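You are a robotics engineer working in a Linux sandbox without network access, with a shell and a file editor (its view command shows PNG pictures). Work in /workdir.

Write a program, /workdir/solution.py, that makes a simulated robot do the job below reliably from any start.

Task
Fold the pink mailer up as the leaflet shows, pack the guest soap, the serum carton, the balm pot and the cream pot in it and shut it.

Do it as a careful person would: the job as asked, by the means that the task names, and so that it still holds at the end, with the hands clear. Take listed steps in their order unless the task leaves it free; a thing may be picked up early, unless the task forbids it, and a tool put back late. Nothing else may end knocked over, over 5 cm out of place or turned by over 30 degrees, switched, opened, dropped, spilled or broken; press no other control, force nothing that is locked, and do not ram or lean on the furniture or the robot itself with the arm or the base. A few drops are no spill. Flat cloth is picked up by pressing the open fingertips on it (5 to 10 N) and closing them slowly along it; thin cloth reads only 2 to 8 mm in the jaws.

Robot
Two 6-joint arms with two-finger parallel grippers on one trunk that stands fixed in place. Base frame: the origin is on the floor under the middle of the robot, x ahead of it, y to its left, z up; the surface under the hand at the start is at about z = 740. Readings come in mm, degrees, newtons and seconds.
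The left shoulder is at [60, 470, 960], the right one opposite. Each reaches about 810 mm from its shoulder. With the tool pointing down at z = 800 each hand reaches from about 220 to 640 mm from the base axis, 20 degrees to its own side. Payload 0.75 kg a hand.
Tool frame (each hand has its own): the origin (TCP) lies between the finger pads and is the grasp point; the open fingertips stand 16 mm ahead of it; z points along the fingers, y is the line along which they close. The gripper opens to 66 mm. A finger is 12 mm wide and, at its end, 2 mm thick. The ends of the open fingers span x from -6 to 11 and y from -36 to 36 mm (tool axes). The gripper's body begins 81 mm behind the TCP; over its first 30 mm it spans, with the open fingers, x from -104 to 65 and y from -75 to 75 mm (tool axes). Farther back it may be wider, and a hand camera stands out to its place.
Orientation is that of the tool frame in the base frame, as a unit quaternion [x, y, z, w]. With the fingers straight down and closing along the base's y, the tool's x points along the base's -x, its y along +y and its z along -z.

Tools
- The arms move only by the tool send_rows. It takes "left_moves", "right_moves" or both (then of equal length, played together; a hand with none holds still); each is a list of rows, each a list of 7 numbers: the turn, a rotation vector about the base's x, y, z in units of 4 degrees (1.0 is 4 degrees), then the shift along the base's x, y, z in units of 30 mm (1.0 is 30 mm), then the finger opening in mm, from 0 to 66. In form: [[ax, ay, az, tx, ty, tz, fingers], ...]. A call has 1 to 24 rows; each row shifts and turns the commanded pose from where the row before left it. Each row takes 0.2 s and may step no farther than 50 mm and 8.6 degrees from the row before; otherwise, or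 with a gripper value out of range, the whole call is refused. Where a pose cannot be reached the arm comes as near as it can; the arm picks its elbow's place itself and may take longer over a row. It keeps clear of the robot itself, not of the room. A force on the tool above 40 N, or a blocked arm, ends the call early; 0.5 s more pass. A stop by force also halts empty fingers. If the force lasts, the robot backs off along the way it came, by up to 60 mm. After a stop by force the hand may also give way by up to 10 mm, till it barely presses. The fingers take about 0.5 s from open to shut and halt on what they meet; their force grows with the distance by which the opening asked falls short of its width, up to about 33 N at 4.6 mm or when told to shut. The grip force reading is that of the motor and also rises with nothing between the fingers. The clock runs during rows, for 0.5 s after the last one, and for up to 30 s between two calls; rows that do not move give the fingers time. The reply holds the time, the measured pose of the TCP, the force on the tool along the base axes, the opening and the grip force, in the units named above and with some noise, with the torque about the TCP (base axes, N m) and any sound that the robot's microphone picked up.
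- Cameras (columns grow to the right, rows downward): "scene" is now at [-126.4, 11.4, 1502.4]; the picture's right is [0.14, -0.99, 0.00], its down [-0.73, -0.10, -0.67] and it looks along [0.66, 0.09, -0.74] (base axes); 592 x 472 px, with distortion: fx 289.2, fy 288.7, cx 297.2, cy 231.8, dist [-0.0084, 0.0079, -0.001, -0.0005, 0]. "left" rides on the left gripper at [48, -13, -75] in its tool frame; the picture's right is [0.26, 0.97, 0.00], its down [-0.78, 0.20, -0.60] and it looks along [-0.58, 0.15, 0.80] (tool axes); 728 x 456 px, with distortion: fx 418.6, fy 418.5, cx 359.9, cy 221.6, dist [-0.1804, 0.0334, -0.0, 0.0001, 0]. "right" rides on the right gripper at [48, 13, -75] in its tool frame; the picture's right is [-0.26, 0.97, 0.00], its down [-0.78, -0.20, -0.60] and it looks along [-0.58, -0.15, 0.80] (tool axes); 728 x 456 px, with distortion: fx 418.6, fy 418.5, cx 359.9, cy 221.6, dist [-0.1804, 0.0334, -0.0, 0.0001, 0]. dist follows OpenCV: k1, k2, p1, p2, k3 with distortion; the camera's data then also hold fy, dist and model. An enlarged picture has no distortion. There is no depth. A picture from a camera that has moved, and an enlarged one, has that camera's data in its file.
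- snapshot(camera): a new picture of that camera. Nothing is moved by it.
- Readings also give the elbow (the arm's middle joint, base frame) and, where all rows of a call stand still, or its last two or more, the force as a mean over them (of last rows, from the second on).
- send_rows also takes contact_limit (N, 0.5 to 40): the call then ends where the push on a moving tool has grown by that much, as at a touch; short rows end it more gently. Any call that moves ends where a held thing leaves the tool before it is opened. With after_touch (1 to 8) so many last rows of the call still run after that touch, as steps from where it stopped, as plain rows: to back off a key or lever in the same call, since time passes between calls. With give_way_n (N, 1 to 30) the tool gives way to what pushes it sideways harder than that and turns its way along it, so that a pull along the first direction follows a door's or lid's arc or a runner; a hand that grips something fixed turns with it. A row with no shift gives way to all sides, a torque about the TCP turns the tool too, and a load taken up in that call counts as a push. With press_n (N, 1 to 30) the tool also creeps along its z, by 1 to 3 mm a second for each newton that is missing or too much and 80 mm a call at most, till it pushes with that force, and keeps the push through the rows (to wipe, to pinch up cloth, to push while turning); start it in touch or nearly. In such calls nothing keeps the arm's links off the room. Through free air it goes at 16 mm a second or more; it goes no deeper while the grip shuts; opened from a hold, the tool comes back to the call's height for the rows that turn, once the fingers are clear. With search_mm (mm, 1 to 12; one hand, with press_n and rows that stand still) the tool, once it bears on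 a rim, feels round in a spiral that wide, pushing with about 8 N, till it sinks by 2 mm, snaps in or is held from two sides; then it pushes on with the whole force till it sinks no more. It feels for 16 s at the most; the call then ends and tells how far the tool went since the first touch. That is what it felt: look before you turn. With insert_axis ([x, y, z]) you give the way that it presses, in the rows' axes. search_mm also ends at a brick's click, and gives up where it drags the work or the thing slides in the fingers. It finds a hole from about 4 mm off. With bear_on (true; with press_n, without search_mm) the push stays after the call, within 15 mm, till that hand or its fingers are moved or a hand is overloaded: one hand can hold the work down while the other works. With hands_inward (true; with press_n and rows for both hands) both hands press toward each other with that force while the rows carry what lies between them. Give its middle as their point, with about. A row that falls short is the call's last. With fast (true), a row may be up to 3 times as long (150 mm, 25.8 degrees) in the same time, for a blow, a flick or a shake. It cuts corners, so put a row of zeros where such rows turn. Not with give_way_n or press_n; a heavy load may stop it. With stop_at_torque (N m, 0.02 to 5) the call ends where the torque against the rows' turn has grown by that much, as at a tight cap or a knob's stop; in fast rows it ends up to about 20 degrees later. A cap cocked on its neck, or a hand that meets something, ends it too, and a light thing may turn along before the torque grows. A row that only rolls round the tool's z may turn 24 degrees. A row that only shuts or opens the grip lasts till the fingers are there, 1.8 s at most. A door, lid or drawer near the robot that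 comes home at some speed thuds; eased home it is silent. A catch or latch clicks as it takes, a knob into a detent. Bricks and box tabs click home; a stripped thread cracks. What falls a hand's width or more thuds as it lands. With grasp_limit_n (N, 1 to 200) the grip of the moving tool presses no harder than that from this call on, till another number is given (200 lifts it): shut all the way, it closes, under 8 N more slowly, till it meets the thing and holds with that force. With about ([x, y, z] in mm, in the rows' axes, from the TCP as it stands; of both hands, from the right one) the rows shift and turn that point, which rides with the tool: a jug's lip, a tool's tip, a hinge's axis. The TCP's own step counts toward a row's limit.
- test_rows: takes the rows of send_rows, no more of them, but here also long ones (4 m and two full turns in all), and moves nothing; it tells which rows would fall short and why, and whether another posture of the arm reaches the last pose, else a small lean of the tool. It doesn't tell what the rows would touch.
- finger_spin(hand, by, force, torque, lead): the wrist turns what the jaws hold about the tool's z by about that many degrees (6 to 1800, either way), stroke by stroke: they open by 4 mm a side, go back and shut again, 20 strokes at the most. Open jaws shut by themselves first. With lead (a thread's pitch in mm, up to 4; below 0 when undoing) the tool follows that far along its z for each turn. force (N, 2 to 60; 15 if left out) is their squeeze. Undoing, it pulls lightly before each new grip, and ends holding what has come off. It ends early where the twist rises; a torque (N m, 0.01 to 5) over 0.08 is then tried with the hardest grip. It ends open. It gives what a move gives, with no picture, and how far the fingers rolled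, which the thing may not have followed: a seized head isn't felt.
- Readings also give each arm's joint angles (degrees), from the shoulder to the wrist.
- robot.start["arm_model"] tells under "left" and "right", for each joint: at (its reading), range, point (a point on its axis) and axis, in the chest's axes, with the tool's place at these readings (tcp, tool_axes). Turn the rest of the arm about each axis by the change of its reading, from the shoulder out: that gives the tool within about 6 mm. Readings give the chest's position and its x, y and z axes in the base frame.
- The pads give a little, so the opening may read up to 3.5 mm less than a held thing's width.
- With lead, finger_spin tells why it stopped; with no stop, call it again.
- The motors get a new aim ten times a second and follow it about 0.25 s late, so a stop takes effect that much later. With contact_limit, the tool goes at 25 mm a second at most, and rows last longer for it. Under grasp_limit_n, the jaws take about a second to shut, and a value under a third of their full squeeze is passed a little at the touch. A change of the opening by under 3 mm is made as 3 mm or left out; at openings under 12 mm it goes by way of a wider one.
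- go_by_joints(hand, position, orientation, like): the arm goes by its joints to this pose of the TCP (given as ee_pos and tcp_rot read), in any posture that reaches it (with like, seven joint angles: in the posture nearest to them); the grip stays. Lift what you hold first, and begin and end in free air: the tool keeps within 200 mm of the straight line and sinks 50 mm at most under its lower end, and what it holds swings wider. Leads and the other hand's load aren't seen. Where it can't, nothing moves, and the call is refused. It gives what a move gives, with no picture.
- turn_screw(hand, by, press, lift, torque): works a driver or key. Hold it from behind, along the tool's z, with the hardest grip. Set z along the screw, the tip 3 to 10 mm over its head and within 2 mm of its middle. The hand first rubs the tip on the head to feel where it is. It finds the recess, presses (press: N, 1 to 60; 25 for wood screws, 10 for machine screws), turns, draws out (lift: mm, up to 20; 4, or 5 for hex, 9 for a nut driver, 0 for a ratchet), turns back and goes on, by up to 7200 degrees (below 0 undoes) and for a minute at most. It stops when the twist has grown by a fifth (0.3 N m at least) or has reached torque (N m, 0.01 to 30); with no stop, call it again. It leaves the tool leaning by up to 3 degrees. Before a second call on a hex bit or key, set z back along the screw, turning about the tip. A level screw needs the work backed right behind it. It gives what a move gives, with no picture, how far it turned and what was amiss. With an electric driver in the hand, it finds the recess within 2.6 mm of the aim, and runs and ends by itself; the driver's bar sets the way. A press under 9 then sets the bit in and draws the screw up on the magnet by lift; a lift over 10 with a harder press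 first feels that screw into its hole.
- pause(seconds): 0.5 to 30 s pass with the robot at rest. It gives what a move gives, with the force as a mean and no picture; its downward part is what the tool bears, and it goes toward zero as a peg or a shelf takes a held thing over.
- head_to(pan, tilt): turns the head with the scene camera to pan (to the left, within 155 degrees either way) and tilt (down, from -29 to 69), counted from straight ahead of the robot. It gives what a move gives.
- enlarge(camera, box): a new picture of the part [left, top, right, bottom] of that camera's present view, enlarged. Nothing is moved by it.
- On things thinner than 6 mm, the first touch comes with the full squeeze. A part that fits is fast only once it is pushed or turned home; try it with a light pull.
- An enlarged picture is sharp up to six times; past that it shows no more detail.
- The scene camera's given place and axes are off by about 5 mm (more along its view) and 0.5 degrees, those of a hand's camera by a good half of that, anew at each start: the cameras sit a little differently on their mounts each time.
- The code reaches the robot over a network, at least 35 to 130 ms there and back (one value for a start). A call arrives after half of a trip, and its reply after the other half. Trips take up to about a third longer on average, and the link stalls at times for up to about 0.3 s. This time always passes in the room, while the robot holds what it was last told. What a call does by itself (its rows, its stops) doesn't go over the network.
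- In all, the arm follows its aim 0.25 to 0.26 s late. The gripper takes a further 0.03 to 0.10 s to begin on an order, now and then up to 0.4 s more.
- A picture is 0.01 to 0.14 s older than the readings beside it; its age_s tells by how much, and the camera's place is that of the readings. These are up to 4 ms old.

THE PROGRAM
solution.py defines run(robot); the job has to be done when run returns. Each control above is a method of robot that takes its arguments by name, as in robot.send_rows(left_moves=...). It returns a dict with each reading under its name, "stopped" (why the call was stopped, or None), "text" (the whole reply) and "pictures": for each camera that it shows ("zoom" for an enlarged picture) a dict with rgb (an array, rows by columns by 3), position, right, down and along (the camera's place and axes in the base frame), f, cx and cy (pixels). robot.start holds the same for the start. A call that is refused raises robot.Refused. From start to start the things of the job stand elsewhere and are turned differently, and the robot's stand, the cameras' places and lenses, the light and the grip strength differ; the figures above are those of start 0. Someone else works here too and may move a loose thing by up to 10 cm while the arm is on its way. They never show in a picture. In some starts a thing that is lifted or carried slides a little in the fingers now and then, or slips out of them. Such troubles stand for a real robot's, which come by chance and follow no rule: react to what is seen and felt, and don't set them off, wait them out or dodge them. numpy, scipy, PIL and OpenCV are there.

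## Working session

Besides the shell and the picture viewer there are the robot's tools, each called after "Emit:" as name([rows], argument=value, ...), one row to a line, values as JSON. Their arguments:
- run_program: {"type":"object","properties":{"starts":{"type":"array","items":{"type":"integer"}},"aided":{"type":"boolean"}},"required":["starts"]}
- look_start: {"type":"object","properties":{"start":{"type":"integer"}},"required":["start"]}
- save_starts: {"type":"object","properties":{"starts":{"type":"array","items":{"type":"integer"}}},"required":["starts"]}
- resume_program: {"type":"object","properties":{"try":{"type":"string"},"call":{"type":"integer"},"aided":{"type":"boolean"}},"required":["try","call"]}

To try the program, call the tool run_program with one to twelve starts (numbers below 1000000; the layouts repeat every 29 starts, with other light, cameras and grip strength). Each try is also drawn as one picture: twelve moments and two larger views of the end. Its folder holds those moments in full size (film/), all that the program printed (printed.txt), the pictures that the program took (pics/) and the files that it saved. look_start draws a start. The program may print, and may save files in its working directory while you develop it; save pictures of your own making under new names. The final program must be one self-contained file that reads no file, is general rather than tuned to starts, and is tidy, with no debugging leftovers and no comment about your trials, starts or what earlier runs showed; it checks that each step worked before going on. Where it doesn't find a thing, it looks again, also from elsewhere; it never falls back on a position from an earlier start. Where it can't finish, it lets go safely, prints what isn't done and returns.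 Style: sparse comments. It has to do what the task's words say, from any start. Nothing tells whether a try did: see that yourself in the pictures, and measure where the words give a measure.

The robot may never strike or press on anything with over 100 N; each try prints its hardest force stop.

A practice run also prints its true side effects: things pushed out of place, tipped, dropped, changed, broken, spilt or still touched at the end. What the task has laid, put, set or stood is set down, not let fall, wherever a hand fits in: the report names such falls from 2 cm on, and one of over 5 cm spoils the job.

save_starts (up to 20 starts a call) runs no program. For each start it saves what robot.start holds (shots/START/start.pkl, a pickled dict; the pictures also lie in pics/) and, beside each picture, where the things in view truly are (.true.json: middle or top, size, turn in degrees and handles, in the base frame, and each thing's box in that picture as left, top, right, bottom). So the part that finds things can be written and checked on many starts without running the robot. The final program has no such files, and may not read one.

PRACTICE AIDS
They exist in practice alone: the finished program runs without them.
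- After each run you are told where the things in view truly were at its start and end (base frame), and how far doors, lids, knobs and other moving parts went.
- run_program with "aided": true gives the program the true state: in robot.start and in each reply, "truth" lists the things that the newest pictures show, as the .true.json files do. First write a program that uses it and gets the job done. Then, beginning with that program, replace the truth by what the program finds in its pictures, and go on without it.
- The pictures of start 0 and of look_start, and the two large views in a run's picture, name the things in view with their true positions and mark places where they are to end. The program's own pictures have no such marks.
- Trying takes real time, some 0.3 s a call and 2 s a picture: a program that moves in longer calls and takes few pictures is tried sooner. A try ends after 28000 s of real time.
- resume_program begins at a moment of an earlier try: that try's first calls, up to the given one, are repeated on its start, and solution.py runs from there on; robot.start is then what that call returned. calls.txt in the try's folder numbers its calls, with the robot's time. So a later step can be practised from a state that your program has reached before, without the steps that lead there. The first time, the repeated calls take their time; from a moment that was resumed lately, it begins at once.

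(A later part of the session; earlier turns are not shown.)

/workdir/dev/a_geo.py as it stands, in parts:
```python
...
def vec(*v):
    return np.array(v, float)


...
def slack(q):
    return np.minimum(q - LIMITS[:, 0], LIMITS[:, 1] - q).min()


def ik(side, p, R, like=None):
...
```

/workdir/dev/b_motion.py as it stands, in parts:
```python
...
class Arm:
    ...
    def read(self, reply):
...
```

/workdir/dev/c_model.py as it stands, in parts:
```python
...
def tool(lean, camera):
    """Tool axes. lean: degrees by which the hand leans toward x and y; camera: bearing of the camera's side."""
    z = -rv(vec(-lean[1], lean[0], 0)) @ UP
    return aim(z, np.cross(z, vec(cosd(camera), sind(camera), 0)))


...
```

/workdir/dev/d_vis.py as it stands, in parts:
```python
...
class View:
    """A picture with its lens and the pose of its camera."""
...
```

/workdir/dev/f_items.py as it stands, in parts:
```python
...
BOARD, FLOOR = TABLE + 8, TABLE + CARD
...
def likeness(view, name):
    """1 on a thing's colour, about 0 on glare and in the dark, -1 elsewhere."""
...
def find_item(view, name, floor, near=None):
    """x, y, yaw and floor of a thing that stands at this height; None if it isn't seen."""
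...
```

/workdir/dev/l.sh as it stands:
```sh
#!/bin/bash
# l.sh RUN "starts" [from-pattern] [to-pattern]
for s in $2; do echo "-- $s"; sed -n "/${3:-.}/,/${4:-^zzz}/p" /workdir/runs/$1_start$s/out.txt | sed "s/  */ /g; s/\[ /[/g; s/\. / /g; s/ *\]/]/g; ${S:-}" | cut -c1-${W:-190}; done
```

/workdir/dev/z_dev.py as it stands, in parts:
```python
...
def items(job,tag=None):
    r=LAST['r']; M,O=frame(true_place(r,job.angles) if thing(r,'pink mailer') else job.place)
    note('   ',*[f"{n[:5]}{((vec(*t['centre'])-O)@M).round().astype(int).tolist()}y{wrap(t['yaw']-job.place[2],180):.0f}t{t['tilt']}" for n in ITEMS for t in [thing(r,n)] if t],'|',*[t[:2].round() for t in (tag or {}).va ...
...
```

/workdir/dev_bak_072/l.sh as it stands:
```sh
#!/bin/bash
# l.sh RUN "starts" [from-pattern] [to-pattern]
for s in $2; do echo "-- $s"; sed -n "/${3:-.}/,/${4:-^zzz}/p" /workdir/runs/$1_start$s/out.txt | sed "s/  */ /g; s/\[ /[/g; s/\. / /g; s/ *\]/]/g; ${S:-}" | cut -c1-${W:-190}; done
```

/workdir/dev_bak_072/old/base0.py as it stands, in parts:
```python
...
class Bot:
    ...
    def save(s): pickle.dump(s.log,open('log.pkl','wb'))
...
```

```bash
cd /workdir/dev; grep -H "STOPPED\|FAILED\|LOST" ../runs/081_start*/out.txt | cut -c1-200; for s in 5 9 11 12 14 15 16 17 18; do echo "-- $s"; grep "^    guest\|proud\|shut?\|close_lid down" ../runs/081_start$s/out.txt | tail -n +2 | sed 's/  */ /g' | cut -c1-200; done
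```

```text
../runs/081_start11/out.txt:STOPPED stopped in row 4 (left hand): the held thing left the tool; the commanded pose is now the measured one
../runs/081_start13/out.txt:STOPPED the left arm cannot reach [325. 325. 931.]
../runs/081_start13/out.txt:STOPPED the left arm cannot reach [325. 325. 931.]
../runs/081_start13/out.txt:STOPPED the left arm cannot reach [325. 325. 931.]
../runs/081_start13/out.txt:STOPPED the left arm cannot reach [325. 325. 931.]
../runs/081_start13/out.txt:STOPPED the left arm cannot reach [325. 325. 931.]
../runs/081_start13/out.txt:FAILED the left arm cannot reach [325. 325. 931.]
../runs/081_start14/out.txt:STOPPED stopped in row 7 (left hand): the held thing left the tool; the commanded pose is now the measured one
-- 5
 guest[47, -7, 13]y88t0 serum[-54, -2, 14]y-84t0 balm [-10, 25, 12]y-64t0 cream[-7, -18, 14]y42t0 |
shut? False 39 0 [360. -19.5 -97.6] None
 close_lid down l:m[-3 -4 -1]F[-3 -4 16]g62 r:m[ 0 -1 -2]F[ 0 0 -1]g0
shut? True 58 0 [350.5 -9.9 -98.4] None
proud -3.68732423865913 l:m[-2 0 0]F[ 0 0 20]g0
shut? True 59 0 [350.5 -10.7 -98.5] None
-- 9
 guest[48, -10, 13]y86t0 serum[-404, -38, 19]y-2t0 balm [-448, 4, 17]y16t0 cream[-340, -76, 19]y-6t0 |
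 guest[47, -9, 13]y87t0 serum[-53, -10, 14]y-84t0 balm [-9, 22, 12]y6t0 cream[-8, -19, 14]y-59t0 |
shut? False 45 0 [355.2 -18.4 -97.3] None
 close_lid down l:m[-3 -4 -2]F[-3 -1 15]g62 r:m[0 1 0]F[ 0 0 -1]g0
shut? True 62 0 [345.6 -12.9 -98.3] None
proud -4.219250346764966 l:m[-3 -2 0]F[ 0 -2 20]g0
shut? True 61 0 [345.9 -13.1 -98.3] None
-- 11
 guest[47, -4, 13]y88t0 serum[-461, 8, 19]y83t0 balm [-366, 19, 17]y-75t0 cream[-453, -84, 19]y83t0 |
 guest[48, -5, 13]y87t0 serum[-54, -7, 14]y-85t0 balm [-7, 26, 12]y-80t0 cream[-4, -15, 22]y31t30 |
shut? True 44 0 [360.3 -17.8 -98.1] None
 close_lid down l:m[-5 -3 -2]F[-2 -2 15]g62 r:m[0 1 2]F[ 1 -2 0]g0
shut? True 62 0 [356.1 -7.8 -98.8] None
proud -4.047615559567475 l:m[ 0 -1 0]F[ 1 2 18]g0
shut? True 62 0 [356.2 -8.2 -98.8] None
-- 12
 guest[48, -10, 13]y87t0 serum[-55, -10, 14]y-84t0 balm [-10, 23, 12]y77t0 cream[-7, -19, 14]y14t0 |
shut? False 40 0 [362.1 -16.6 -96.1] None
 close_lid down l:m[-4 -4 -2]F[-3 -3 16]g63 r:m[0 1 1]F[ 0 -2 0]g0
shut? True 61 0 [356.7 -10.4 -97.6] None
proud -4.119949994812828 l:m[-2 -1 0]F[-2 -1 22]g0
shut? True 63 0 [357.7 -10.8 -97.6] None
-- 14
 guest[47, -6, 13]y87t0 serum[-53, -9, 14]y-87t0 balm [-11, 25, 12]y-54t0 cream[-321, -41, 19]y-56t0 |
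 guest[47, -6, 13]y87t0 serum[-53, -9, 14]y-87t0 balm [-11, 25, 12]y-54t0 cream[-6, -18, 14]y80t0 |
shut? False 38 0 [357.7 -19. -96.7] None
 close_lid down l:m[-4 -3 -2]F[-2 -3 16]g62 r:m[1 1 0]F[ 0 -1 0]g0
shut? True 59 0 [351.2 -11.6 -98.4] None
proud -4.111907607608259 l:m[ 1 -3 0]F[-1 -1 18]g0
shut? True 59 0 [351.9 -13.1 -98.5] None
-- 15
 guest[-416, -137, 18]y-6t0 serum[-342, -40, 19]y-15t0 balm [-351, -136, 17]y0t0 cream[-431, -28, 19]y-22t0 |
 guest[49, -9, 13]y87t0 serum[-54, -8, 14]y-87t0 balm [-8, 25, 12]y-3t0 cream[-8, -19, 14]y-0t0 |
shut? False 42 0 [356.1 -21.4 -97.9] None
 close_lid down l:m[-4 -2 -2]F[-1 -2 14]g62 r:m[-2 2 1]F[ 0 -1 0]g0
shut? True 64 0 [348. -18.4 -98.9] None
proud -3.8902412124406283 l:m[-3 -1 0]F[-1 -3 18]g0
shut? True 63 0 [349.1 -19. -99. ] None
-- 16
 guest[48, -9, 13]y87t0 serum[-53, -13, 14]y-88t0 balm [-11, 23, 12]y-49t0 cream[-8, -20, 14]y51t0 |
shut? False 38 0 [359.4 -18. -96.2] None
 close_lid down l:m[-4 -3 -2]F[-4 -4 18]g62 r:m[1 1 0]F[1 0 0]g0
shut? True 56 0 [350.6 -15.3 -96.1] None
proud -3.9452217149472517 l:m[-3 0 0]F[ 0 -1 17]g0
shut? True 56 0 [350.8 -15.8 -96.2] None
-- 17
 guest[47, -7, 13]y88t0 serum[-55, -9, 14]y-84t0 balm [-9, 25, 12]y48t0 cream[-9, -19, 14]y-0t0 |
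shut? False 41 0 [355.3 -19.1 -98.4] None
 close_lid down l:m[-4 -3 -2]F[-2 -2 16]g62 r:m[-2 3 1]F[ 1 -1 0]g0
shut? True 59 0 [342. -9.8 -98.7] None
proud -4.48901995022959 l:m[-3 -2 0]F[-1 -2 19]g0
shut? True 60 0 [342.1 -10.6 -98.7] None
-- 18
 guest[47, -3, 13]y87t0 serum[-56, -4, 14]y-86t0 balm [-8, 26, 12]y43t0 cream[-6, -14, 14]y-1t0 |
shut? False 40 0 [353.8 -19.4 -96.4] None
 close_lid down l:m[-3 -4 -2]F[-2 -1 15]g62 r:m[-1 1 -1]F[ 0 1 -2]g0
shut? True 59 0 [348. -11.7 -97.9] None
proud -4.531437866513215 l:m[-3 -2 0]F[ 1 -2 17]g0
shut? True 60 0 [348. -11.9 -97.9] None
```

```bash
cd /workdir/dev; W=200 ./l.sh 081 "17 14" "== left_raised" "== wings"
```

```text
-- 17
== left_raised call 282 t 519.0
292 confirm [359 -140 -90] e[5.1 3.9 -0.2] 294-3 Ltop=0/10 Linner=14/4 r:m[0 1 0]F[0 2 10]g2
294 shift [361 -106 -91] e[5.3 3.7 -0.1] 271-5 Ltop=0/9 Linner=14/4 r:m[4 2 -1]F[2 -1 11]g2
 roll_side rolled l:m[1 -2 3]F[-4 -1 1]g28 r:m[3 2 -2]F[3 -1 9]g2
 lock_side shut l:m[0 0 0]F[3 1 2]g8 r:m[3 2 -2]F[0 0 7]g2
301 >> heard: click, click
 lock_side rocked l:m[4 0 2]F[-6 -3 5]g12 r:m[3 3 -1]F[4 -2 13]g2
 lock_side open l:m[4 1 7]F[4 1 -1]g34 r:m[3 2 -2]F[-2 0 10]g2
 lock_side up r:m[3 2 -2]F[0 -1 8]g2
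 lock_side pressed l:m[-1 -2 -1]F[3 5 20]g0 r:m[3 2 -2]F[-1 0 10]g2
309 expect [361 -105 -91] e[5.3 3.8 -0.3] 244-4 fr=90/91 bk=88/88 Louter=88 Ltop=91/82~9 Linner=90~10 r:m[3 2 -2]F[2 -1 11]g2
== left call 309 t 567.3
311 shift [400 1 -104] e[5.8 3.7 -0.3] 187-3 Ltop=90/82 r:m[3 2 -3]F[3 1 9]g2
321 confirm [400 4 -104] e[5.7 3.6 -0.5] 223-1 Ltop=90/82 Linner=90/97 l:m[-2 -1 0]F[3 2 18]g0
 flick hooked l:m[-1 -2 0]F[-8 1 15]g0 r:m[-3 -1 -1]F[13 -1 0]g64
330 expect [401 11 -105] e[6 3.9 -0.3] 253-8 Ltop=90/82 Linner=90/97 Router=0 Rinner=5/2 l:m[0 -3 0]F[3 2 19]g0
 flick hooked l:m[0 -2 0]F[-9 -2 18]g0 r:m[0 -1 -1]F[15 0 1]g64
338 expect [401 11 -105] e[6 3.9 -0.4] 253-8 Ltop=90/82 Linner=90/97 Router=0 Rinner=6/2 l:m[1 -3 0]F[2 1 20]g0
 flick hooked l:m[1 -3 0]F[-10 -3 19]g0 r:m[0 -1 -1]F[16 0 1]g64
348 expect [401 11 -105] e[6 3.9 -0.4] 251-8 Ltop=90/82 Linner=90/97 Router=1 Rinner=6/3 l:m[1 -3 0]F[3 2 20]g0
 raise_side pass1 l:m[1 -2 0]F[-5 -6 20]g0 r:m[-1 -3 -1]F[5 -1 1]g51
357 expect [400 11 -105] e[5.5 3.5 -0.6] 230-10 Ltop=90/82 Linner=90/97 RfrE=84 RbkE=82 Router=45 Rinner=13/5 l:m[1 -3 0]F[2 3 22]g0
== right_raised call 357 t 636.9
366 confirm [404 9 -105] e[5.5 3.7 -0.3] 246-3 Ltop=90/82 Linner=90/97 Rtop=0/10 Rinner=14/5 l:m[0 0 0]F[0 2 10]g2
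368 shift [402 5 -104] e[5.6 3.6 -0.2] 249-3 Ltop=90/82 Linner=90/97 Rtop=0/10 Rinner=14/5 l:m[-4 0 0]F[-3 -2 11]g2
 roll_side rolled l:m[-3 0 0]F[-4 -1 11]g2 r:m[0 -1 -2]F[2 -1 4]g29
 lock_side shut l:m[-3 1 0]F[-1 -1 12]g2 r:m[1 2 1]F[0 -1 0]g8
375 >> heard: click, click
 lock_side rocked l:m[-3 2 0]F[-2 1 14]g2 r:m[-3 1 1]F[6 -1 7]g12
 lock_side open l:m[-3 1 0]F[0 -1 9]g2 r:m[-2 1 2]F[-1 0 -2]g34
 lock_side up l:m[-3 1 0]F[-1 1 10]g2
 lock_side pressed l:m[-3 2 0]F[-1 -1 9]g2 r:m[0 1 -1]F[-4 5 19]g0
383 expect [402 3 -104] e[5.2 3.4 -0.4] 196-2 fr=90/90 bk=89/89 Ltop=90/82 Linner=90/97 Router=87 Rtop=90/88~10 Rinner=90~10 l:m[-3 2 0]F[-1 0 11]g2
== right call 383 t 683.5
385 shift [358 -19 -98] e[5.3 3.5 -0.1] 191-3 Ltop=90/82 Linner=90/97 l:m[-2 5 1]F[-1 2 12]g2
395 confirm [355 -20 -98] e[5.4 3.4 -0.4] 176-3 Ltop=90/82 Linner=90/97 l:m[-2 0 0]F[2 4 18]g0
 fold_wing round l:m[-2 0 0]F[2 5 20]g0 r:m[1 8 1]F[3 -2 2]g23
 fold_wing flat l:m[-2 0 0]F[2 5 20]g0
404 expect [354 -20 -99] e[5.6 3.4 -0.2] 174-3 lid=-1/-1 Ltop=90/82 Linner=90/97 Rwing=96/95 l:m[-2 0 0]F[3 1 17]g0
413 confirm [354 -20 -99] e[5.7 3.7 -0.6] 173-6 Linner=90/97 r:m[1 1 0]F[0 -1 20]g0
 fold_wing round l:m[-2 7 3]F[-3 -4 0]g23 r:m[1 1 0]F[3 4 18]g0
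 fold_wing flat r:m[1 1 0]F[2 3 18]g0
422 expect [354 -20 -99] e[5.7 3.9 -0.5] 171-3 lid=-1 Linner=90/97 Lwing=95/94 r:m[1 1 0]F[1 -2 18]g0
== wings call 424 t 758.6
-- 14
== left_raised call 250 t 491.5
261 confirm [365 -135 -92] e[4.8 0.3 0.2] 287-4 Ltop=0/10 Linner=17/6 r:m[2 2 0]F[-1 1 10]g2
263 shift [361 -108 -92] e[5 0.1 0.4] 272-5 Ltop=0/10 Linner=16/6 r:m[7 2 -1]F[3 -1 10]g2
266 >> stopped in row 24 (left hand): the held thing left the tool; the commanded pose is now the measured one
 roll_side rolled l:m[0 -1 1]F[1 1 4]g27 r:m[6 3 -1]F[2 0 10]g2
 lock_side shut l:m[-1 1 2]F[2 1 -1]g8 r:m[6 3 -1]F[-2 1 6]g2
272 >> heard: click, click
 lock_side rocked l:m[3 0 3]F[-6 -3 7]g12 r:m[6 3 0]F[2 0 12]g2
 lock_side open l:m[2 0 3]F[0 -1 -1]g34 r:m[6 3 -1]F[0 0 4]g2
 lock_side up r:m[6 3 -1]F[1 1 7]g2
 lock_side pressed l:m[-1 1 0]F[3 3 21]g0 r:m[6 3 -1]F[-2 0 4]g2
280 expect [361 -106 -92] e[4.9 0 0.1] 245-6 fr=90/90 bk=88/88 Louter=88 Ltop=90/89~9 Linner=90~10 r:m[6 3 -1]F[2 -1 9]g2
== left call 280 t 544.0
282 shift [399 1 -104] e[4.9 0.5 0.1] 195-0 r:m[6 3 -1]F[0 -1 8]g2
292 confirm [401 3 -105] e[4.5 0.6 -0.1] 234-2 l:m[-1 0 0]F[4 6 16]g0
 flick hooked l:m[-1 -2 1]F[-6 2 12]g0 r:m[-6 -3 1]F[11 -1 -1]g64
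302 expect [402 16 -105] e[4.9 0.6 0.1] 245-3 Router=0 Rinner=4/1 l:m[4 -6 0]F[2 -2 20]g0
 flick hooked l:m[4 -6 1]F[-7 0 14]g0 r:m[-4 -2 1]F[14 0 -1]g64
309 expect [403 22 -105] e[4.4 0.6 -0.4] 241-4 Router=1 Rinner=6 l:m[4 -7 0]F[2 -1 20]g0
318 confirm [404 21 -105] e[5 0.5 -0] 268-4 l:m[-1 -1 1]F[0 0 9]g2
320 shift [402 4 -105] e[4.8 0.3 0.1] 258-2 l:m[-5 1 1]F[-5 -3 14]g2
330 confirm [398 0 -105] e[4.7 0.5 0.1] 246-2 l:m[-1 -1 0]F[4 3 17]g0
 raise_side pass1 l:m[-2 -1 0]F[-4 -4 20]g0 r:m[0 -2 2]F[6 -1 1]g50
337 expect [398 0 -105] e[4.2 0.6 -0.1] 246-2 RfrE=86 RbkE=84 Router=45 Rinner=12/4 l:m[-2 -1 0]F[2 1 22]g0
== right_raised call 337 t 634.7
349 confirm [400 -1 -105] e[4.5 0.4 -0] 255-1 Rtop=0/9 Rinner=12/4 l:m[1 1 -1]F[0 1 12]g2
351 shift [400 -1 -105] e[4.4 0.3 0.2] 258-1 Rtop=0/9 Rinner=13/4 l:m[2 1 -1]F[0 0 9]g2
 roll_side rolled l:m[2 0 -1]F[-2 2 9]g2 r:m[-1 -2 1]F[2 -1 5]g27
 lock_side shut l:m[0 1 -1]F[1 1 10]g2 r:m[-2 0 4]F[-1 0 0]g8
358 >> heard: click, click
 lock_side rocked l:m[0 1 -1]F[-1 0 13]g2 r:m[-5 0 3]F[3 -1 7]g12
 lock_side open l:m[0 1 -1]F[2 0 11]g2 r:m[-2 0 3]F[-1 1 -2]g34
 lock_side up l:m[0 1 -1]F[0 0 11]g2
 lock_side pressed l:m[0 1 -1]F[2 1 8]g2 r:m[1 0 0]F[-3 3 20]g0
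369 expect [400 1 -105] e[3.9 0.3 -0.1] 206-1 fr=90/90 bk=89/89 Router=87 Rtop=90/82~10 Rinner=90~10 l:m[0 1 -1]F[0 0 11]g2
== right call 369 t 689.1
371 shift [361 -16 -96] e[4.7 0.6 0.3] 194-4 Rtop=90/82 l:m[-2 5 -1]F[1 3 10]g2
382 confirm [357 -18 -97] e[4.6 0.1 0] 179-3 Rtop=90/82 l:m[0 -1 0]F[5 3 18]g0
 fold_wing round l:m[0 -1 0]F[1 6 18]g0 r:m[2 7 2]F[3 -3 0]g23
 fold_wing flat l:m[-1 -1 0]F[2 5 18]g0
391 expect [356 -18 -97] e[4.3 0.2 -0.2] 173-3 lid=-1/-1 Rwing=95/95 l:m[-1 -1 0]F[2 -2 20]g0
402 confirm [356 -18 -97] e[4.4 0.4 -0.1] 170-5 Rtop=90/82 Rinner=90/98 r:m[1 0 0]F[-1 1 23]g0
 fold_wing round l:m[-3 7 2]F[-4 -4 1]g23 r:m[2 -1 0]F[-1 5 22]g0
 fold_wing flat r:m[2 -1 0]F[-1 5 19]g0
411 expect [356 -18 -97] e[4.5 0.5 -0.1] 171-2 lid=-1 Lwing=96/95 Rtop=90/82 Rinner=90/98 r:m[1 -1 0]F[-3 1 19]g0
== wings call 413 t 768.5
```

```bash
cd /workdir/dev; cat f_items.py; grep -n "PARK\b" e_cal.py a_geo.py | head; cat v18.py; ls ../runs/081_start13/pics | tail -30
```

```text
# ---------------------------------------------------------------- the things to pack

BOARD, FLOOR = TABLE + 8, TABLE + CARD
# name: length, width, height, depth of its coloured part, its hues
ITEMS = {'guest soap': (58, 38, 20, 20, (21, 41)), 'serum carton': (62, 22, 22, 22, (156, 191)),
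         'balm pot': (40, 40, 18, 8, (37, 75)), 'cream pot': (38, 38, 22, 9, (252, 289))}


def oblong(name):
    return ITEMS[name][0] > ITEMS[name][1]


def footprint(name, place, parts=1):
    if oblong(name):
        rim = vec((1, 1), (1, -1), (-1, -1), (-1, 1))
        rim = np.vstack(np.linspace(rim, np.roll(rim, 1, 0), parts, endpoint=False))
    else:
        rim = np.c_[cosd(np.arange(0, 360, 15)), sind(np.arange(0, 360, 15))]
    return place[:2] + rim * ITEMS[name][:2] / 2 @ rz(place[2])[:2, :2].T


def likeness(view, name):
    """1 on a thing's colour, about 0 on glare and in the dark, -1 elsewhere."""
    rgb = cv2.GaussianBlur((view.rgb / view.cast / 255).astype(np.float32), (0, 0), .8)
    h, s, v = np.moveaxis(cv2.cvtColor(rgb, cv2.COLOR_RGB2HSV), 2, 0)
    (low, high), h = ITEMS[name][4], h + 25 * (s * v - .38) * (h < 100)
    match = np.clip(np.minimum(h - low, high - h) / 6 + .5, 0, 1) * np.clip((s - .12) / .12, 0, 1) * (v > .2)
    dark, glare = np.clip((.36 - v) / .08, 0, 1), np.clip((v - .7) / .1, 0, 1) * np.clip((.25 - s) / .1, 0, 1)
    return (match - (1 - match) * (1 - dark - 1.3 * glare)).astype(np.float32)


def find_item(view, name, floor, near=None):
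    """x, y, yaw and floor of a thing that stands at this height; None if it isn't seen."""
    length, width, height, depth, _ = ITEMS[name]
    like = likeness(view, name)
    sums, strays = (np.pad(np.cumsum(image, 1), ((0, 0), (1, 0))) for image in (like, np.maximum(like - .3, 0)))

    def inside(place, image, grown=0):
        rim = footprint(name, place)
        rim += grown * (rim - place[:2]) / np.linalg.norm(rim - place[:2], axis=1)[:, None]
        uv = view.project(np.vstack([np.c_[rim, np.full(len(rim), floor + height - d)] for d in (0, depth)]))
        a = cv2.convexHull(uv.astype(np.float32))[:, 0]
        b, rows = np.roll(a, -1, 0), np.arange(len(like))[:, None]
        crossing = (a[:, 1] <= rows) != (b[:, 1] <= rows)
        x = a[:, 0] + (rows - a[:, 1]) * (b - a)[:, 0] / np.where(crossing, (b - a)[:, 1], 1)
        x = np.clip(x + .5, 0, like.shape[1])[crossing].astype(np.float32).reshape(-1, 2)
        if not len(x):
            return 0, 1
        ends = sample(image, np.dstack([np.sort(x, 1), np.broadcast_to(rows, crossing.shape)[crossing].reshape(-1, 2)]))
        return (ends[:, 1] - ends[:, 0]).sum(), cv2.contourArea(a)

    found = []
    _, _, stats, centres = cv2.connectedComponentsWithStats(
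        cv2.morphologyEx((like > .5).astype(np.uint8), cv2.MORPH_CLOSE, np.ones((3, 3))))
    for i in 1 + np.argsort(-stats[1:, 4])[:6]:
        P = view.ground(centres[i], floor + height - depth / 3)
        if not 150 < P[0] < 660 or not -340 < P[1] < 620 or near is not None and np.linalg.norm(P[:2] - near[:2]) > 45 \
                or not .1 < stats[i, 4] / (length * width * view.scale(P) ** 2) < 4:
            continue
        moves = np.vstack([np.zeros(3), np.eye(3), -np.eye(3)]) * (1, 1, 2 * oblong(name))
        place = max((vec(*P[:2], a) for a in range(0, 180, 12)), key=lambda p: inside(p, sums)[0])
        for step in (6, 6, 6, 3, 3, 3, 3, 1.5, 1.5, 1.5, 1.5, .7, .7, .7, .7, .3, .3, .3):
            place = max(place + step * moves, key=lambda p: inside(p, sums)[0])
        (score, area), spill = inside(place, sums), inside(place, strays, 9)[0] - inside(place, strays, 2)[0]
        found.append((np.r_[place, floor], (score - spill) / area))
    return max(found + [(None, .3 if near is None else .15)], key=lambda f: f[1])[0]


def in_box(view, name, box):
    """Whether enough of a thing's colour shows between the walls of the box."""
    M, origin = frame(box)
    grid = np.stack(np.meshgrid(np.arange(-84., 85), np.arange(-40., 54), ITEMS[name][2] + CARD), -1)
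    return np.sum(sample(likeness(view, name), view.project(origin + grid @ M.T)) > .5) > .2 * ITEMS[name][0] * ITEMS[name][1]


def spot(view, name, box):
    """Where a thing stands: on the board, on the mat or in the box; None if it isn't seen."""
    place, (M, origin) = find_item(view, name, BOARD), frame(box)
    if place is None:
        return None
    if np.all(np.abs((place[:2] - origin[:2]) @ M[:2, :2]) < (92, 58)):
        return find_item(view, name, FLOOR, place)
    ring = place[:2] + 1.5 * (footprint(name, place, 6) - place[:2])
    if np.mean(sample(view.tone, view.project(np.c_[ring, np.full(len(ring), BOARD)])) < -.55) > .5:
        return find_item(view, name, TABLE, place)
    return place
e_cal.py:37:PARK = {s: Pose(vec(330, 450 * k, 1060), DOWN, 66) for s, k in SIDE.items()}
e_cal.py:75:        body.swing({side: PARK[side]})
from opt import *
import sys
A={k.replace('_',' '):v for k,v in BOX.items()}; A.update({'left wing':95,'right wing':95,'back':89,'lid':1,'front':90})
M,O=frame(PACK); PP=panelpts(vec(0,0,0),A,2); PP.pop('base'); WALL=cKDTree(np.vstack(list(PP.values()))-(0,0,TABLE))
N=list(ITEMS); HP={n:np.vstack([v for k,v in handpts('left',ITEMS[n][1]+4).items() if k!='motor']) for n in N}; FP={n:HP[n][HP[n][:,2]>-45] for n in N}
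def dist(P,n,s):
    L,W,H=ITEMS[n][:3]; Q=(P-(s[0],s[1],CARD))@rz(s[4])
    d=np.c_[np.abs(Q[:,0])-W/2,np.abs(Q[:,1])-L/2,Q[:,2]-H] if L>W else np.c_[np.hypot(Q[:,0],Q[:,1])-W/2,Q[:,2]-H]
    return (np.linalg.norm(np.maximum(d,0),axis=1)+np.minimum(d.max(1),0)).min()
def ev(x):
    S=dict(zip(N,x.reshape(4,5))); c={}
    for i,n in enumerate(N):
        s=S[n]; R=rz(s[4])@tool(s[2:4],90); p=vec(s[0],s[1],CARD+12)-10*R[:,2]
        c[n[:2]+':wall']=min(WALL.query(p+HP[n]@R.T,distance_upper_bound=12)[0].min(),12)-1.4
        rim=footprint(n,vec(s[0],s[1],s[4]+90),5); c[n[:2]+':area']=min(71-np.abs(rim[:,0]).max(),43-np.abs(rim[:,1]-3.9).max())+4
        for j,m in enumerate(N):
            if m!=n: c[n[:2]+':'+m[:2]]=dist(p+FP[n]@R.T,m,S[m])+(3 if j>i else 0)
            if j<i: c[n[:2]+'|'+m[:2]]=dist(np.c_[rim,np.full(len(rim),10)],m,S[m])
    return c
def cost(x):
    v=np.array(list(ev(x).values())); s=x.reshape(4,5)
    return np.log(np.exp(-v/.7).sum())*.7+.3*np.maximum(np.abs(s[:,2])-9,0).sum()+.004*np.abs(s[:,2:]).sum()
if __name__=='__main__':
  X={'a':[42,0,-6,-15,0,1,0,0,-15,0,-40,24,6,-25,15,-41,-20,6,-3,0],'b':[43,0,-6,-15,0,-52,0,6,-15,0,-9,24,0,-22,0,-9,-20,0,-3,0],'c':[44,-4,-6,-10,0,3,-8,0,-8,0,-40,24,6,-22,0,-41,-20,6,-3,0],
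   'd':[12,-5,0,-8,0,54,-5,-6,-12,0,-40,24,6,-22,0,-41,-20,6,-3,0]}
  for k in sys.argv[1]:
    x=np.array(X[k],float); f=cost(x); rng=np.random.default_rng(0)
    if k=='a': print({a:round(b,1) for a,b in ev(x).items() if b<4})
    for it in range(5000):
        y=x+rng.normal(size=20)*(rng.random(20)<.2)*np.tile((1.5,2,1.5,2,4),4)*(1 if it<3000 else .4); g=cost(y)
        if g<f: x,f=y,g
    print(k,x.reshape(4,5).round().astype(int).tolist(),{a:round(float(b),1) for a,b in ev(x).items() if b<6.5})
482_zoom.json
482_zoom.png
484_zoom.json
484_zoom.png
485_zoom.json
485_zoom.png
486_zoom.json
486_zoom.png
489_left.json
489_left.png
504_zoom.json
504_zoom.png
506_zoom.json
506_zoom.png
507_zoom.json
507_zoom.png
508_zoom.json
508_zoom.png
511_left.json
511_left.png
526_zoom.json
526_zoom.png
528_zoom.json
528_zoom.png
529_zoom.json
529_zoom.png
530_zoom.json
530_zoom.png
533_left.json
533_left.png
```

```bash
cd /workdir/runs/081_start13/pics; python3 -c "
from PIL import Image
ims=[Image.open(f) for f in ('528_zoom.png','529_zoom.png','530_zoom.png','533_left.png')]
print([i.size for i in ims])
W=Image.new('RGB',(1400,1000))
for k,i in enumerate(ims):
    i=i.copy(); i.thumbnail((700,500)); W.paste(i,(700*(k%2),500*(k//2)))
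W.save('/workdir/tmp/m.png')"; cd /workdir/dev; cat e_cal.py; grep -n "ZONES" *_*.py
```

```text
[(592, 476), (592, 476), (592, 476), (728, 456)]


# ---------------------------------------------------------------- calibration

def hand_camera(side, q, given, offset, base, mount):
    """True pose of a hand's camera from its given pose."""
    (p0, R0), (p1, R1) = fk(side, q), fk(side, q + offset)
    turn = R1 @ R0.T
    return p1 + base + turn @ (given[0] - p0) + R1 @ mount[:3], turn @ given[1] @ rv(mount[3:])


def fit_arms(shots, guess):
    """Both arms' joint offsets, base shifts and camera mounts, and the blank's place, from views of the blank."""
    spread = np.tile(vec(1.5, .3, .4, 3, 1.5, 3, 4, 4, 1.2, 3, 3, 3, .3, .3, .3), 2)
    floor = np.diag(vec(.06, .06, .06, .35, .35, .35) ** 2)
    weights = [np.linalg.cholesky(np.linalg.inv(.25 * np.linalg.inv(shot[3][2]) + floor)).T for shot in shots]

    def errors(x):
        return {side: np.split(part, (6, 9)) for side, part in zip(SIDE, (x[:15], x[15:30]))}

    def misfit(x):
        (M, origin), out = frame(x[30:]), [x[:30] / spread]
        for (side, q, given, (t, R, _)), weight in zip(shots, weights):
            tc, Rc = hand_camera(side, q, given, *errors(x)[side])
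            out.append(weight @ np.r_[logr(R.T @ M.T @ Rc), (tc - origin) @ M - t])
        return np.concatenate(out)

    x = np.r_[np.zeros(30), guess]
    for loss in ('soft_l1', 'cauchy'):
        x = least_squares(misfit, x, loss=loss, f_scale=2.5).x
    return errors(x), x[30:], np.sqrt(np.mean(misfit(x)[30:].reshape(-1, 6) ** 2, 1))


HAND_POINTS = np.array([[0, 35, 16], [0, -35, 16], [-110, 22, -90], [-110, -22, -90], [-85, 0, -135], [66, 13, -85],
                        [66, -13, -85], [20, 75, -75], [-20, 75, -75], [20, -75, -75], [-20, -75, -75],
                        [0, 30, -200], [0, -30, -200]], float)
PARK = {s: Pose(vec(330, 450 * k, 1060), DOWN, 66) for s, k in SIDE.items()}


def survey_poses(side, place):
    """Varied postures whose camera shows the blank."""
    M, origin, k = rz(place[2]), vec(place[0], place[1], TABLE), SIDE[side]
    eye, sight = vec(49, -13 * k, -75), unit([-.45, .13 * k, .9])
    rng, found = np.random.default_rng(0), []
    for _ in range(6000):
        R = rz(rng.uniform(-180, 180)) @ ry(rng.uniform(0, 55)) @ rz(rng.uniform(-180, 180)) @ DOWN
        if (R @ sight)[2] > -.7:
            continue
        p = origin + M @ vec(0, 35, 0) - R @ (sight * rng.uniform(280, 350) + eye)
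        q, B = ik(side, p, R), p + HAND_POINTS @ R.T
        if q is None or slack(q) < 12 or q[4] < 25 or abs(q[3]) > 70 or abs(q[5]) > 130 or B[:, 2].min() < 860:
            continue
        if np.any((B[:, 0] < 220) & (B[:, 2] < 900)) or np.any((B[:, 0] > 430) & (B[:, 1] > 20) & (B[:, 2] < 1050)):
            continue
        found.append((q, Pose(p, R, 66)))
        if len(found) == 150:
            break
    Q = np.array([q for q, _ in found]) * vec(1, 1, 1, 1.5, 1.5, .7)
    chosen = [int(np.linalg.norm(Q - Q.mean(0), axis=1).argmin())]
    while len(chosen) < min(7, len(found)):
        chosen.append(int(np.linalg.norm(Q[:, None] - Q[chosen], axis=2).min(1).argmax()))
    return [found[i][1] for i in sorted(chosen, key=lambda i: Q[i, 5] * k)]


def calibrate(body, place):
    """Finds both arms' errors and the blank's true place from the hand cameras; None if the views disagree."""
    shots = []
    for side, arm in body.arms.items():
        for pose in survey_poses(side, place):
            body.swing({side: pose})
            view = View(body.look(side))
            found = camera_over_blank(view, place)
            if found:
                shots.append((side, arm.q.copy(), (view.t, view.R), found))
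        body.swing({side: PARK[side]})
    if len({shot[0] for shot in shots}) < 2:
        return None
    errors, place, misfit = fit_arms(shots, place)
    note('cal', misfit, *[np.concatenate(e) for e in errors.values()])
    if any(sum(shot[0] == side and m < 2.5 for shot, m in zip(shots, misfit)) < 5 for side in SIDE):
        return None
    for side, arm in body.arms.items():
        arm.offset, arm.base, arm.mount = errors[side]
        arm.goal = Pose(*arm.pose(arm.target), 66)
    return place
d_vis.py:7:ZONES = [np.array([(x, y, TABLE) for x in (200, 610) for y in ys]) for ys in ((80, 520), (-250, 200))]
d_vis.py:265:        self.whole.cast = View(body.look('scene', self.whole.box(ZONES[0], 0))).cast
n_plan.py:179:        yield self.eye.view(ZONES[0], 0)
n_plan.py:181:        yield self.eye.view(ZONES[1], 0)
```

View /workdir/tmp/m.png

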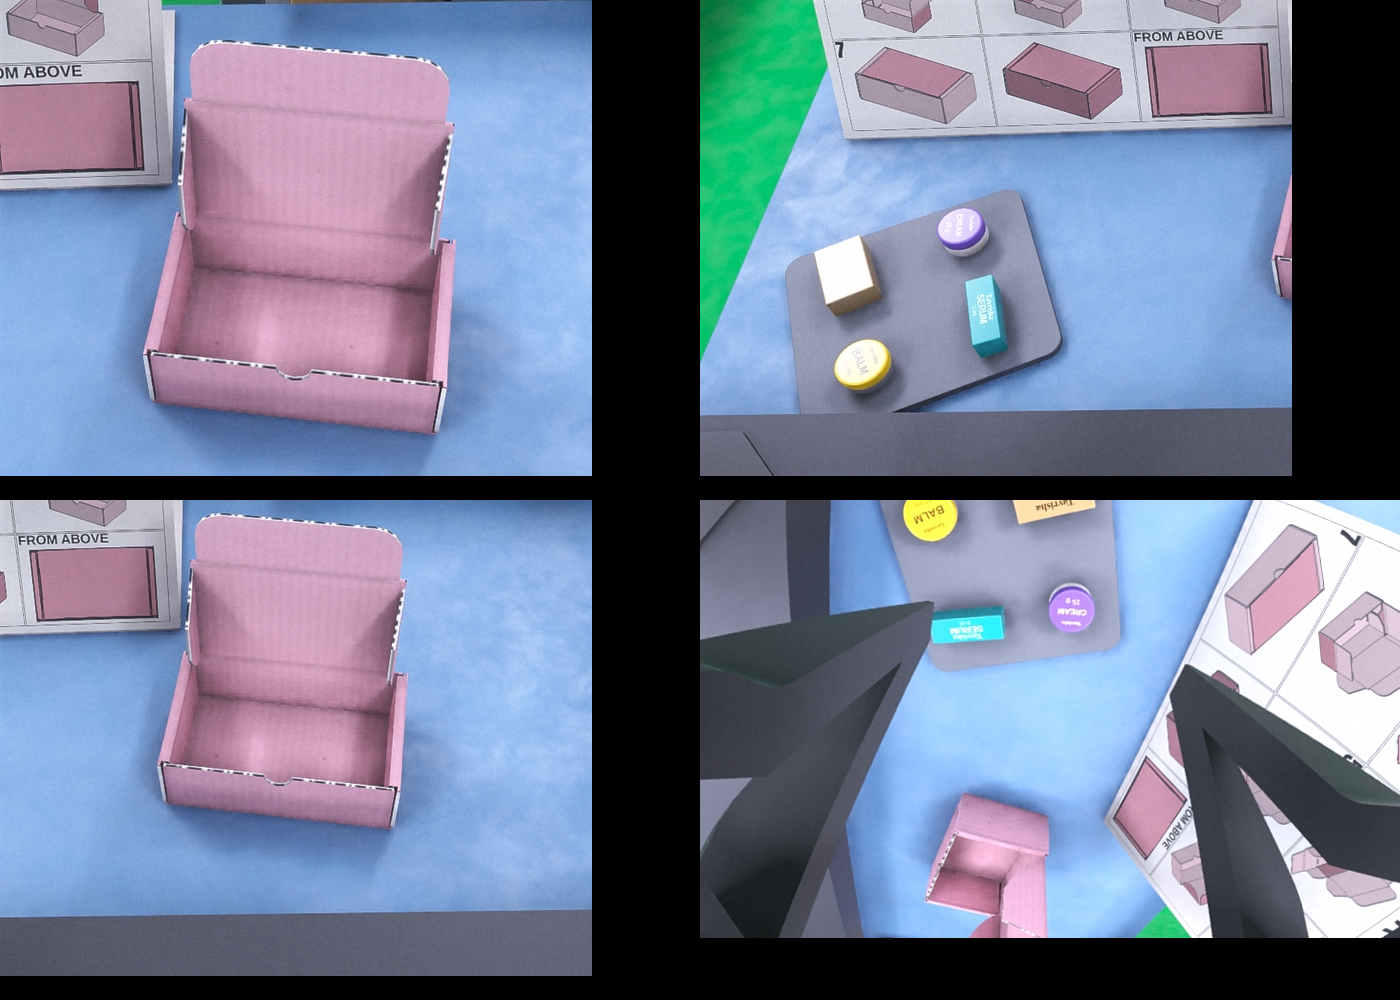

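```bash
cd /workdir/dev; sed -n 1,75p d_vis.py; sed -n 250,297p d_vis.py; cat a_geo.py | sed -n 1,141p
```

```text
# ---------------------------------------------------------------- seeing

NAMES = list(PANELS)
FLAPS = NAMES[1:]
ZONES = [np.array([(x, y, TABLE) for x in (200, 610) for y in ys]) for ys in ((80, 520), (-250, 200))]


def panel_edges():
    """Points along the panels' edges in the flat blank, their outward normals, their panels and which are creases."""
    found = []
    for i, (name, (parent, crease, out, outline)) in enumerate(PANELS.items()):
        outline = np.array(outline, float)
        hinges = [(c, o) for other, (p, c, o, _) in PANELS.items() if p and name in (p, other)]
        for a, b in zip(outline, np.roll(outline, -1, 0)):
            bent = any(abs((a - c) @ o) + abs((b - c) @ o) < .5 for c, o in hinges)
            n = unit(b - a)[::-1] * (1, -1)
            n *= np.sign(n @ (a + b - 2 * outline.mean(0)))
            count = int(np.linalg.norm(b - a) // (8 if bent else 4.5))
            found += [(*(a + (b - a) * (k + .5) / count), CARD / 2, *n, 0, i, bent) for k in range(count)]
    found = np.array(found)
    return found[:, :3], found[:, 3:6], found[:, 6].astype(int), found[:, 7] > 0


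def panel_masks():
    masks = np.zeros((len(NAMES), 512, 512), np.uint8)
    for mask, (_, _, _, outline) in zip(masks, PANELS.values()):
        cv2.fillPoly(mask, [np.round((np.array(outline) + 224) * 8).astype(np.int32)], 1, shift=3)
    return masks > 0


EDGE, NORMAL, OWNER, BENT = panel_edges()
MASKS = panel_masks()


def sample(image, uv):
    u = uv.reshape(len(uv), -1, 2).astype(np.float32)
    got = cv2.remap(image, u[..., 0], u[..., 1], cv2.INTER_LINEAR, borderMode=cv2.BORDER_CONSTANT)
    return got.reshape(uv.shape[:-1] + image.shape[2:])


def tone(rgb):
    """About 1 on the pink card, -1 on the blue mat and 0 on cut edges and on grey, dark, green or yellow things."""
    r, g, b = np.moveaxis(cv2.GaussianBlur(rgb.astype(np.float32), (0, 0), .7), 2, 0)
    p, yellow = (r - g) / (r + g + b + 30), (g - b) / (r + g + b + 30)
    card, mat = p[(p > .02) & (b > g) & (r > .85 * b) & (r > 120)], p[(b - r > .25 * b) & (g > r) & (b > g) & (b > 100)]
    high = np.percentile(card, 35) if len(card) > 200 else .06
    low = np.percentile(mat, 60) if len(mat) > 200 else -.07
    lit = np.clip((r / np.percentile(r, 92) - .36) / .14, 0, 1)
    return (np.clip((2 * p - high - low) / (high - low), -1, 1.3 * lit) * np.clip(2 - yellow / .02, 0, 1)).astype(np.float32)


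def colour_cast(rgb):
    rgb = cv2.GaussianBlur(rgb.astype(np.float32), (0, 0), .8)[::2, ::2] / 255
    high, low = rgb.max(2), rgb.min(2)
    grey = rgb[(high - low < .28 * high) & (high > .15) & (high < .6)]
    return np.median(grey / grey.mean(1)[:, None], 0) if len(grey) > 200 else np.ones(3)


class View:
    """A picture with its lens and the pose of its camera."""

    def __init__(self, picture):
        self.rgb = np.asarray(picture['rgb'])
        self.tone, self.cast = tone(self.rgb), colour_cast(self.rgb)
        self.size = vec(*self.rgb.shape[1::-1])
        self.focal = vec(picture['f'], picture.get('fy', picture['f']))
        self.centre = vec(picture['cx'], picture['cy'])
        self.dist = None if picture.get('dist') is None else np.array(picture['dist'], float)
        self.t = vec(*picture['position'])
        self.R = Rotation.from_matrix(np.stack([picture[k] for k in ('right', 'down', 'along')], 1)).as_matrix()

    def project(self, P, moved=np.zeros(6)):
        """moved: a further turn of the camera about its own axes, and a shift."""


def corners(place, angles):
    M, origin = frame(place)
    return origin + np.vstack([np.c_[PANELS[name][3], np.zeros(len(PANELS[name][3]))] @ R.T + t
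                               for name, (R, t) in fold(angles).items()]) @ M.T


class Eye:
    """The scene camera. The head stays where it is put, so that one correction of its pose serves throughout."""

    def __init__(self, body):
        self.body = body
        body.call('head_to', pan=0, tilt=52)
        self.whole = View(body.look('scene'))
        self.whole.cast = View(body.look('scene', self.whole.box(ZONES[0], 0))).cast

    def view(self, points, margin):
        view = View(self.body.look('scene', self.whole.box(points, margin)))
        view.R, view.t, view.cast = self.whole.R, self.whole.t, self.whole.cast
        return view

    def align(self, place):
        """Corrects the pose by the flat blank, whose place is known; tells whether it was seen there."""
        fit = Fit(self.view(corners(place, {}), 45), place, dict.fromkeys(FLAPS, 0))
        fit.search(3, 32)
        fit.x[3:5] = place[:2] - fit.x[6:8]
        fit.x[6:9] = fit.guess[6:9] = place
        fit.refine(np.r_[.6, .6, .6, 7, 7, 7, np.zeros(20)], (14, 10, 6, 4, 2, 2))
        shown, lacking = fit.tally(fit.x)
        if shown.sum() < 100 or lacking.sum() > .15 * shown.sum():
            return False
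        self.whole.R, self.whole.t = self.whole.R @ rv(fit.x[:3]), self.whole.t + fit.x[3:6]
        return True


def camera_over_blank(view, place):
    """The camera's pose in the frame of the flat blank and the weight of that finding; None if it isn't seen."""
    fit = Fit(view, place, dict.fromkeys(FLAPS, 0))
    fit.search(12, 90)
    fit.refine(np.r_[5, 5, 5, 30, 30, 30, np.zeros(20)], (16, 12, 8, 5, 3, 2, 2))
    shown, lacking = fit.tally(fit.x)
    if shown.sum() < 80 or lacking.sum() > .3 * shown.sum():
        return None
    M, origin = frame(fit.x[6:9])
    axes = np.eye(6)
    axes[3:, 3:] = M
    return (view.t + fit.x[3:6] - origin) @ M, M.T @ view.R @ rv(fit.x[:3]), axes.T @ fit.info @ axes
import re
from collections import Counter
from contextlib import suppress
from itertools import product

import numpy as np
import cv2
from scipy.optimize import least_squares
from scipy.spatial.transform import Rotation

TABLE = 740.0
SIDE = {'left': 1, 'right': -1}
DOWN = np.array([[-1., 0, 0], [0, 1, 0], [0, 0, -1]])
UP = np.array([0., 0, 1])


class Failed(Exception):
    """A step cannot be done."""


class Stopped(Failed):
    """A move or a look went wrong; the step may be begun anew."""


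def vec(*v):
    return np.array(v, float)


def unit(v):
    return np.asarray(v, float) / np.linalg.norm(v)


def sind(a):
    return np.sin(np.radians(a))


def cosd(a):
    return np.cos(np.radians(a))


def atand(y, x):
    return np.degrees(np.arctan2(y, x))


def wrap(a, period=360):
    return (a + period / 2) % period - period / 2


def rv(v):
    return cv2.Rodrigues(np.radians(np.asarray(v, float)))[0]


def logr(R):
    return np.degrees(Rotation.from_matrix(R).as_rotvec())


def rx(a):
    c, s = cosd(a), sind(a)
    return np.array([[1, 0, 0], [0, c, -s], [0, s, c]])


def ry(a):
    c, s = cosd(a), sind(a)
    return np.array([[c, 0, s], [0, 1, 0], [-s, 0, c]])


def rz(a):
    c, s = cosd(a), sind(a)
    return np.array([[c, -s, 0], [s, c, 0], [0, 0, 1]])


def aim(z, y):
    """Tool axes with the fingers along z, closing as nearly along y as they can."""
    z = unit(z)
    y = unit(np.asarray(y, float) - z * np.dot(y, z))
    return np.stack([np.cross(y, z), y, z], 1)


# ---------------------------------------------------------------- kinematics

LIMITS = np.array([[-175, 175], [-104, 70], [2, 178], [-175, 175], [-105, 126], [-175, 175]], float)
UPPER, FORE, HAND, CRANK = 305.85, 300.0, 199.7, 11.227


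def shoulder(side):
    return vec(60, 470 * SIDE[side], 960)


def chain(side, q):
    """TCP, tool axes, and a point and the direction of each joint's axis."""
    S, R1 = shoulder(side), rz(q[0])
    R2 = R1 @ ry(q[1])
    R3 = R2 @ ry(q[2])
    R4 = R3 @ rz(q[3])
    R = R4 @ ry(q[4]) @ rz(q[5])
    E = S + R2 @ vec(59.55, 0, 300)
    W = E + FORE * R3[:, 2]
    return (W + HAND * R[:, 2], R, np.array([S, S, E, W, W, W]),
            np.array([UP, R1[:, 1], R1[:, 1], R3[:, 2], R4[:, 1], R[:, 2]]))


def fk(side, q):
    return chain(side, q)[:2]


def postures(side, p, R):
    W = p - HAND * R[:, 2] - shoulder(side)
    d = np.linalg.norm(W)
    if not 60 < d < UPPER + FORE - 1:
        return []
    q1 = atand(W[1], W[0])
    lift = np.degrees(np.arccos((UPPER ** 2 + d * d - FORE ** 2) / (2 * UPPER * d)))
    q2 = atand(np.hypot(W[0], W[1]), W[2]) - lift - CRANK
    q3 = np.degrees(np.arccos((d * d - UPPER ** 2 - FORE ** 2) / (2 * UPPER * FORE))) + CRANK
    M = (rz(q1) @ ry(q2 + q3)).T @ R
    q5 = np.degrees(np.arccos(np.clip(M[2, 2], -1, 1)))
    return [vec(q1, q2, q3, atand(s * M[1, 2], s * M[0, 2]), s * q5, atand(s * M[2, 1], -s * M[2, 0]))
            for s in (1, -1)]


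def slack(q):
    return np.minimum(q - LIMITS[:, 0], LIMITS[:, 1] - q).min()


def ik(side, p, R, like=None):
    found = postures(side, p, R)
    if not found:
        return None
    if like is None:
        return found[0]
    return min((like + wrap(q - like) for q in found), key=lambda q: np.abs(q - like).sum())


def gravity(side, q):
    p, R, P, A = chain(side, q)
    S, E, W = P[0], P[2], P[3]
    centres = np.array([S + .68 * (E - S), E + .35 * (W - E), E + .83 * (W - E), W + 45 * R[:, 2],
                        p + R @ vec(-22, 0, -105)])
    carried = np.triu(np.ones((6, 6)))[:, 1:] * vec(.83, .30, .37, .12, .59)
    arm = carried @ centres - carried.sum(1)[:, None] * P
    return 9.81e-3 * (A[:, 1] * arm[:, 0] - A[:, 0] * arm[:, 1])
```

```bash
cd /workdir/dev; export OMP_NUM_THREADS=1; cat > v19.py <<'E'
import json,sys
exec(''.join(open(f).read() for f in ('a_geo.py','b_motion.py','c_model.py','d_vis.py','e_cal.py','f_items.py')))
np.set_printoptions(precision=1,suppress=True,linewidth=200)
def load(p):
    d=json.load(open(p+'.json')); d['rgb']=cv2.imread(p+'.png')[:,:,::-1]; return d
if __name__=='__main__':
    d=load('/workdir/runs/081_start13/pics/529_zoom'); print({k:v for k,v in d.items() if k!='rgb'})
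    for y in (560,460,360,260,160,80,20):
        q=ik('left',vec(370,y,1010),tool((0,0),90)); print(y,q,None if q is None else slack(q))
    for y in (-440,-340,-240,-140):
        q=ik('right',vec(370,y,1010),tool((0,0),-90)); print(y,q,None if q is None else slack(q))
E
python3 v19.py; sed -n 1,66p c_model.py | grep -n "def tool" -A8
```

```text
{'position': [-129.7, -0.1, 1496.6], 'right': [-0.0014, -1.0, 0.0], 'down': [-0.7885, 0.0011, -0.615], 'along': [0.615, -0.0009, -0.7885], 'f': 1049.0, 'cx': 680.6, 'cy': 162.7, 'age_s': 0.039}
560 [ 16.2  -6.  106.5   0.   79.5 106.2] 46.54032596781006
460 [ -1.8  -8.3 109.1   0.   79.3  88.2] 46.71216847885036
360 [-19.5  -4.9 105.3   0.   79.6  70.5] 46.42159720548793
260 [-34.1   3.5  95.3   0.   81.2  55.9] 44.827922915364965
160 [-45.   15.9  78.5   0.   85.7  45. ] 40.32171321031912
80 [-51.5  29.3  57.4   0.   93.3  38.5] 32.717638523757316
20 [-55.4  46.9  26.    0.  107.1  34.6] 18.923376656473465
-440 [  5.5  -8.1 108.8   0.   79.3 -84.5] 46.69917162089473
-340 [ 22.8  -3.5 103.8   0.   79.7 -67.2] 46.25268451242397
-240 [ 36.6   5.7  92.5   0.   81.8 -53.4] 44.21918250719004
-140 [ 46.8  18.8  74.1   0.   87.1 -43.2] 38.87472290167314
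57:def tool(lean, camera):
58-    """Tool axes. lean: degrees by which the hand leans toward x and y; camera: bearing of the camera's side."""
59-    z = -rv(vec(-lean[1], lean[0], 0)) @ UP
60-    return aim(z, np.cross(z, vec(cosd(camera), sind(camera), 0)))
61-
62-
63-def tip_pose(place, p, R, gap=0.0, finger=0, force=(0, 0, 0)):
64-    """The pose that puts a fingertip (-1, 1: by the tool's y; 0: between them) at p of the mailer's frame."""
65-    M, origin = frame(place)
```

```bash
cd /workdir/dev; export OMP_NUM_THREADS=1; cat > v20.py <<'E'
from v19 import *
v=View(load('/workdir/runs/081_start13/pics/529_zoom')); print(v.cast*100)
like=likeness(v,'guest soap')
for n in ITEMS: print(n,find_item(v,n,BOARD))
print(find_item(v,'guest soap',BOARD,vec(337,444,0)))
crop=np.s_[220:330,100:200]
hsv=cv2.cvtColor((v.rgb/v.cast/255).astype(np.float32),cv2.COLOR_RGB2HSV)
for p in ((268,142),(303,152),(265,172)): print(v.rgb[p],hsv[p]*(1,100,100),like[p])
im=np.hstack([v.rgb[crop][:,:,::-1],np.dstack([((like[crop]+1)*127).clip(0,255).astype(np.uint8)]*3)])
cv2.imwrite('/workdir/tmp/m.png',cv2.resize(im,None,fx=5,fy=5,interpolation=0))
E
python3 v20.py
```

```text
[ 92.6  95.  112.4]
guest soap None
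serum carton [290.8 315.2  18.8 748. ]
balm pot [246.8 399.6  48.  748. ]
cream pot [371.1 352.8   0.  748. ]
[329.  438.   29.4 748. ]
[255 255 255] [ 51.4  17.6 108. ] -0.037567496
[105  89  71] [36.5 44.3 44.5] 1.0
[115 103 100] [33.2 28.3 48.7] 1.0
```

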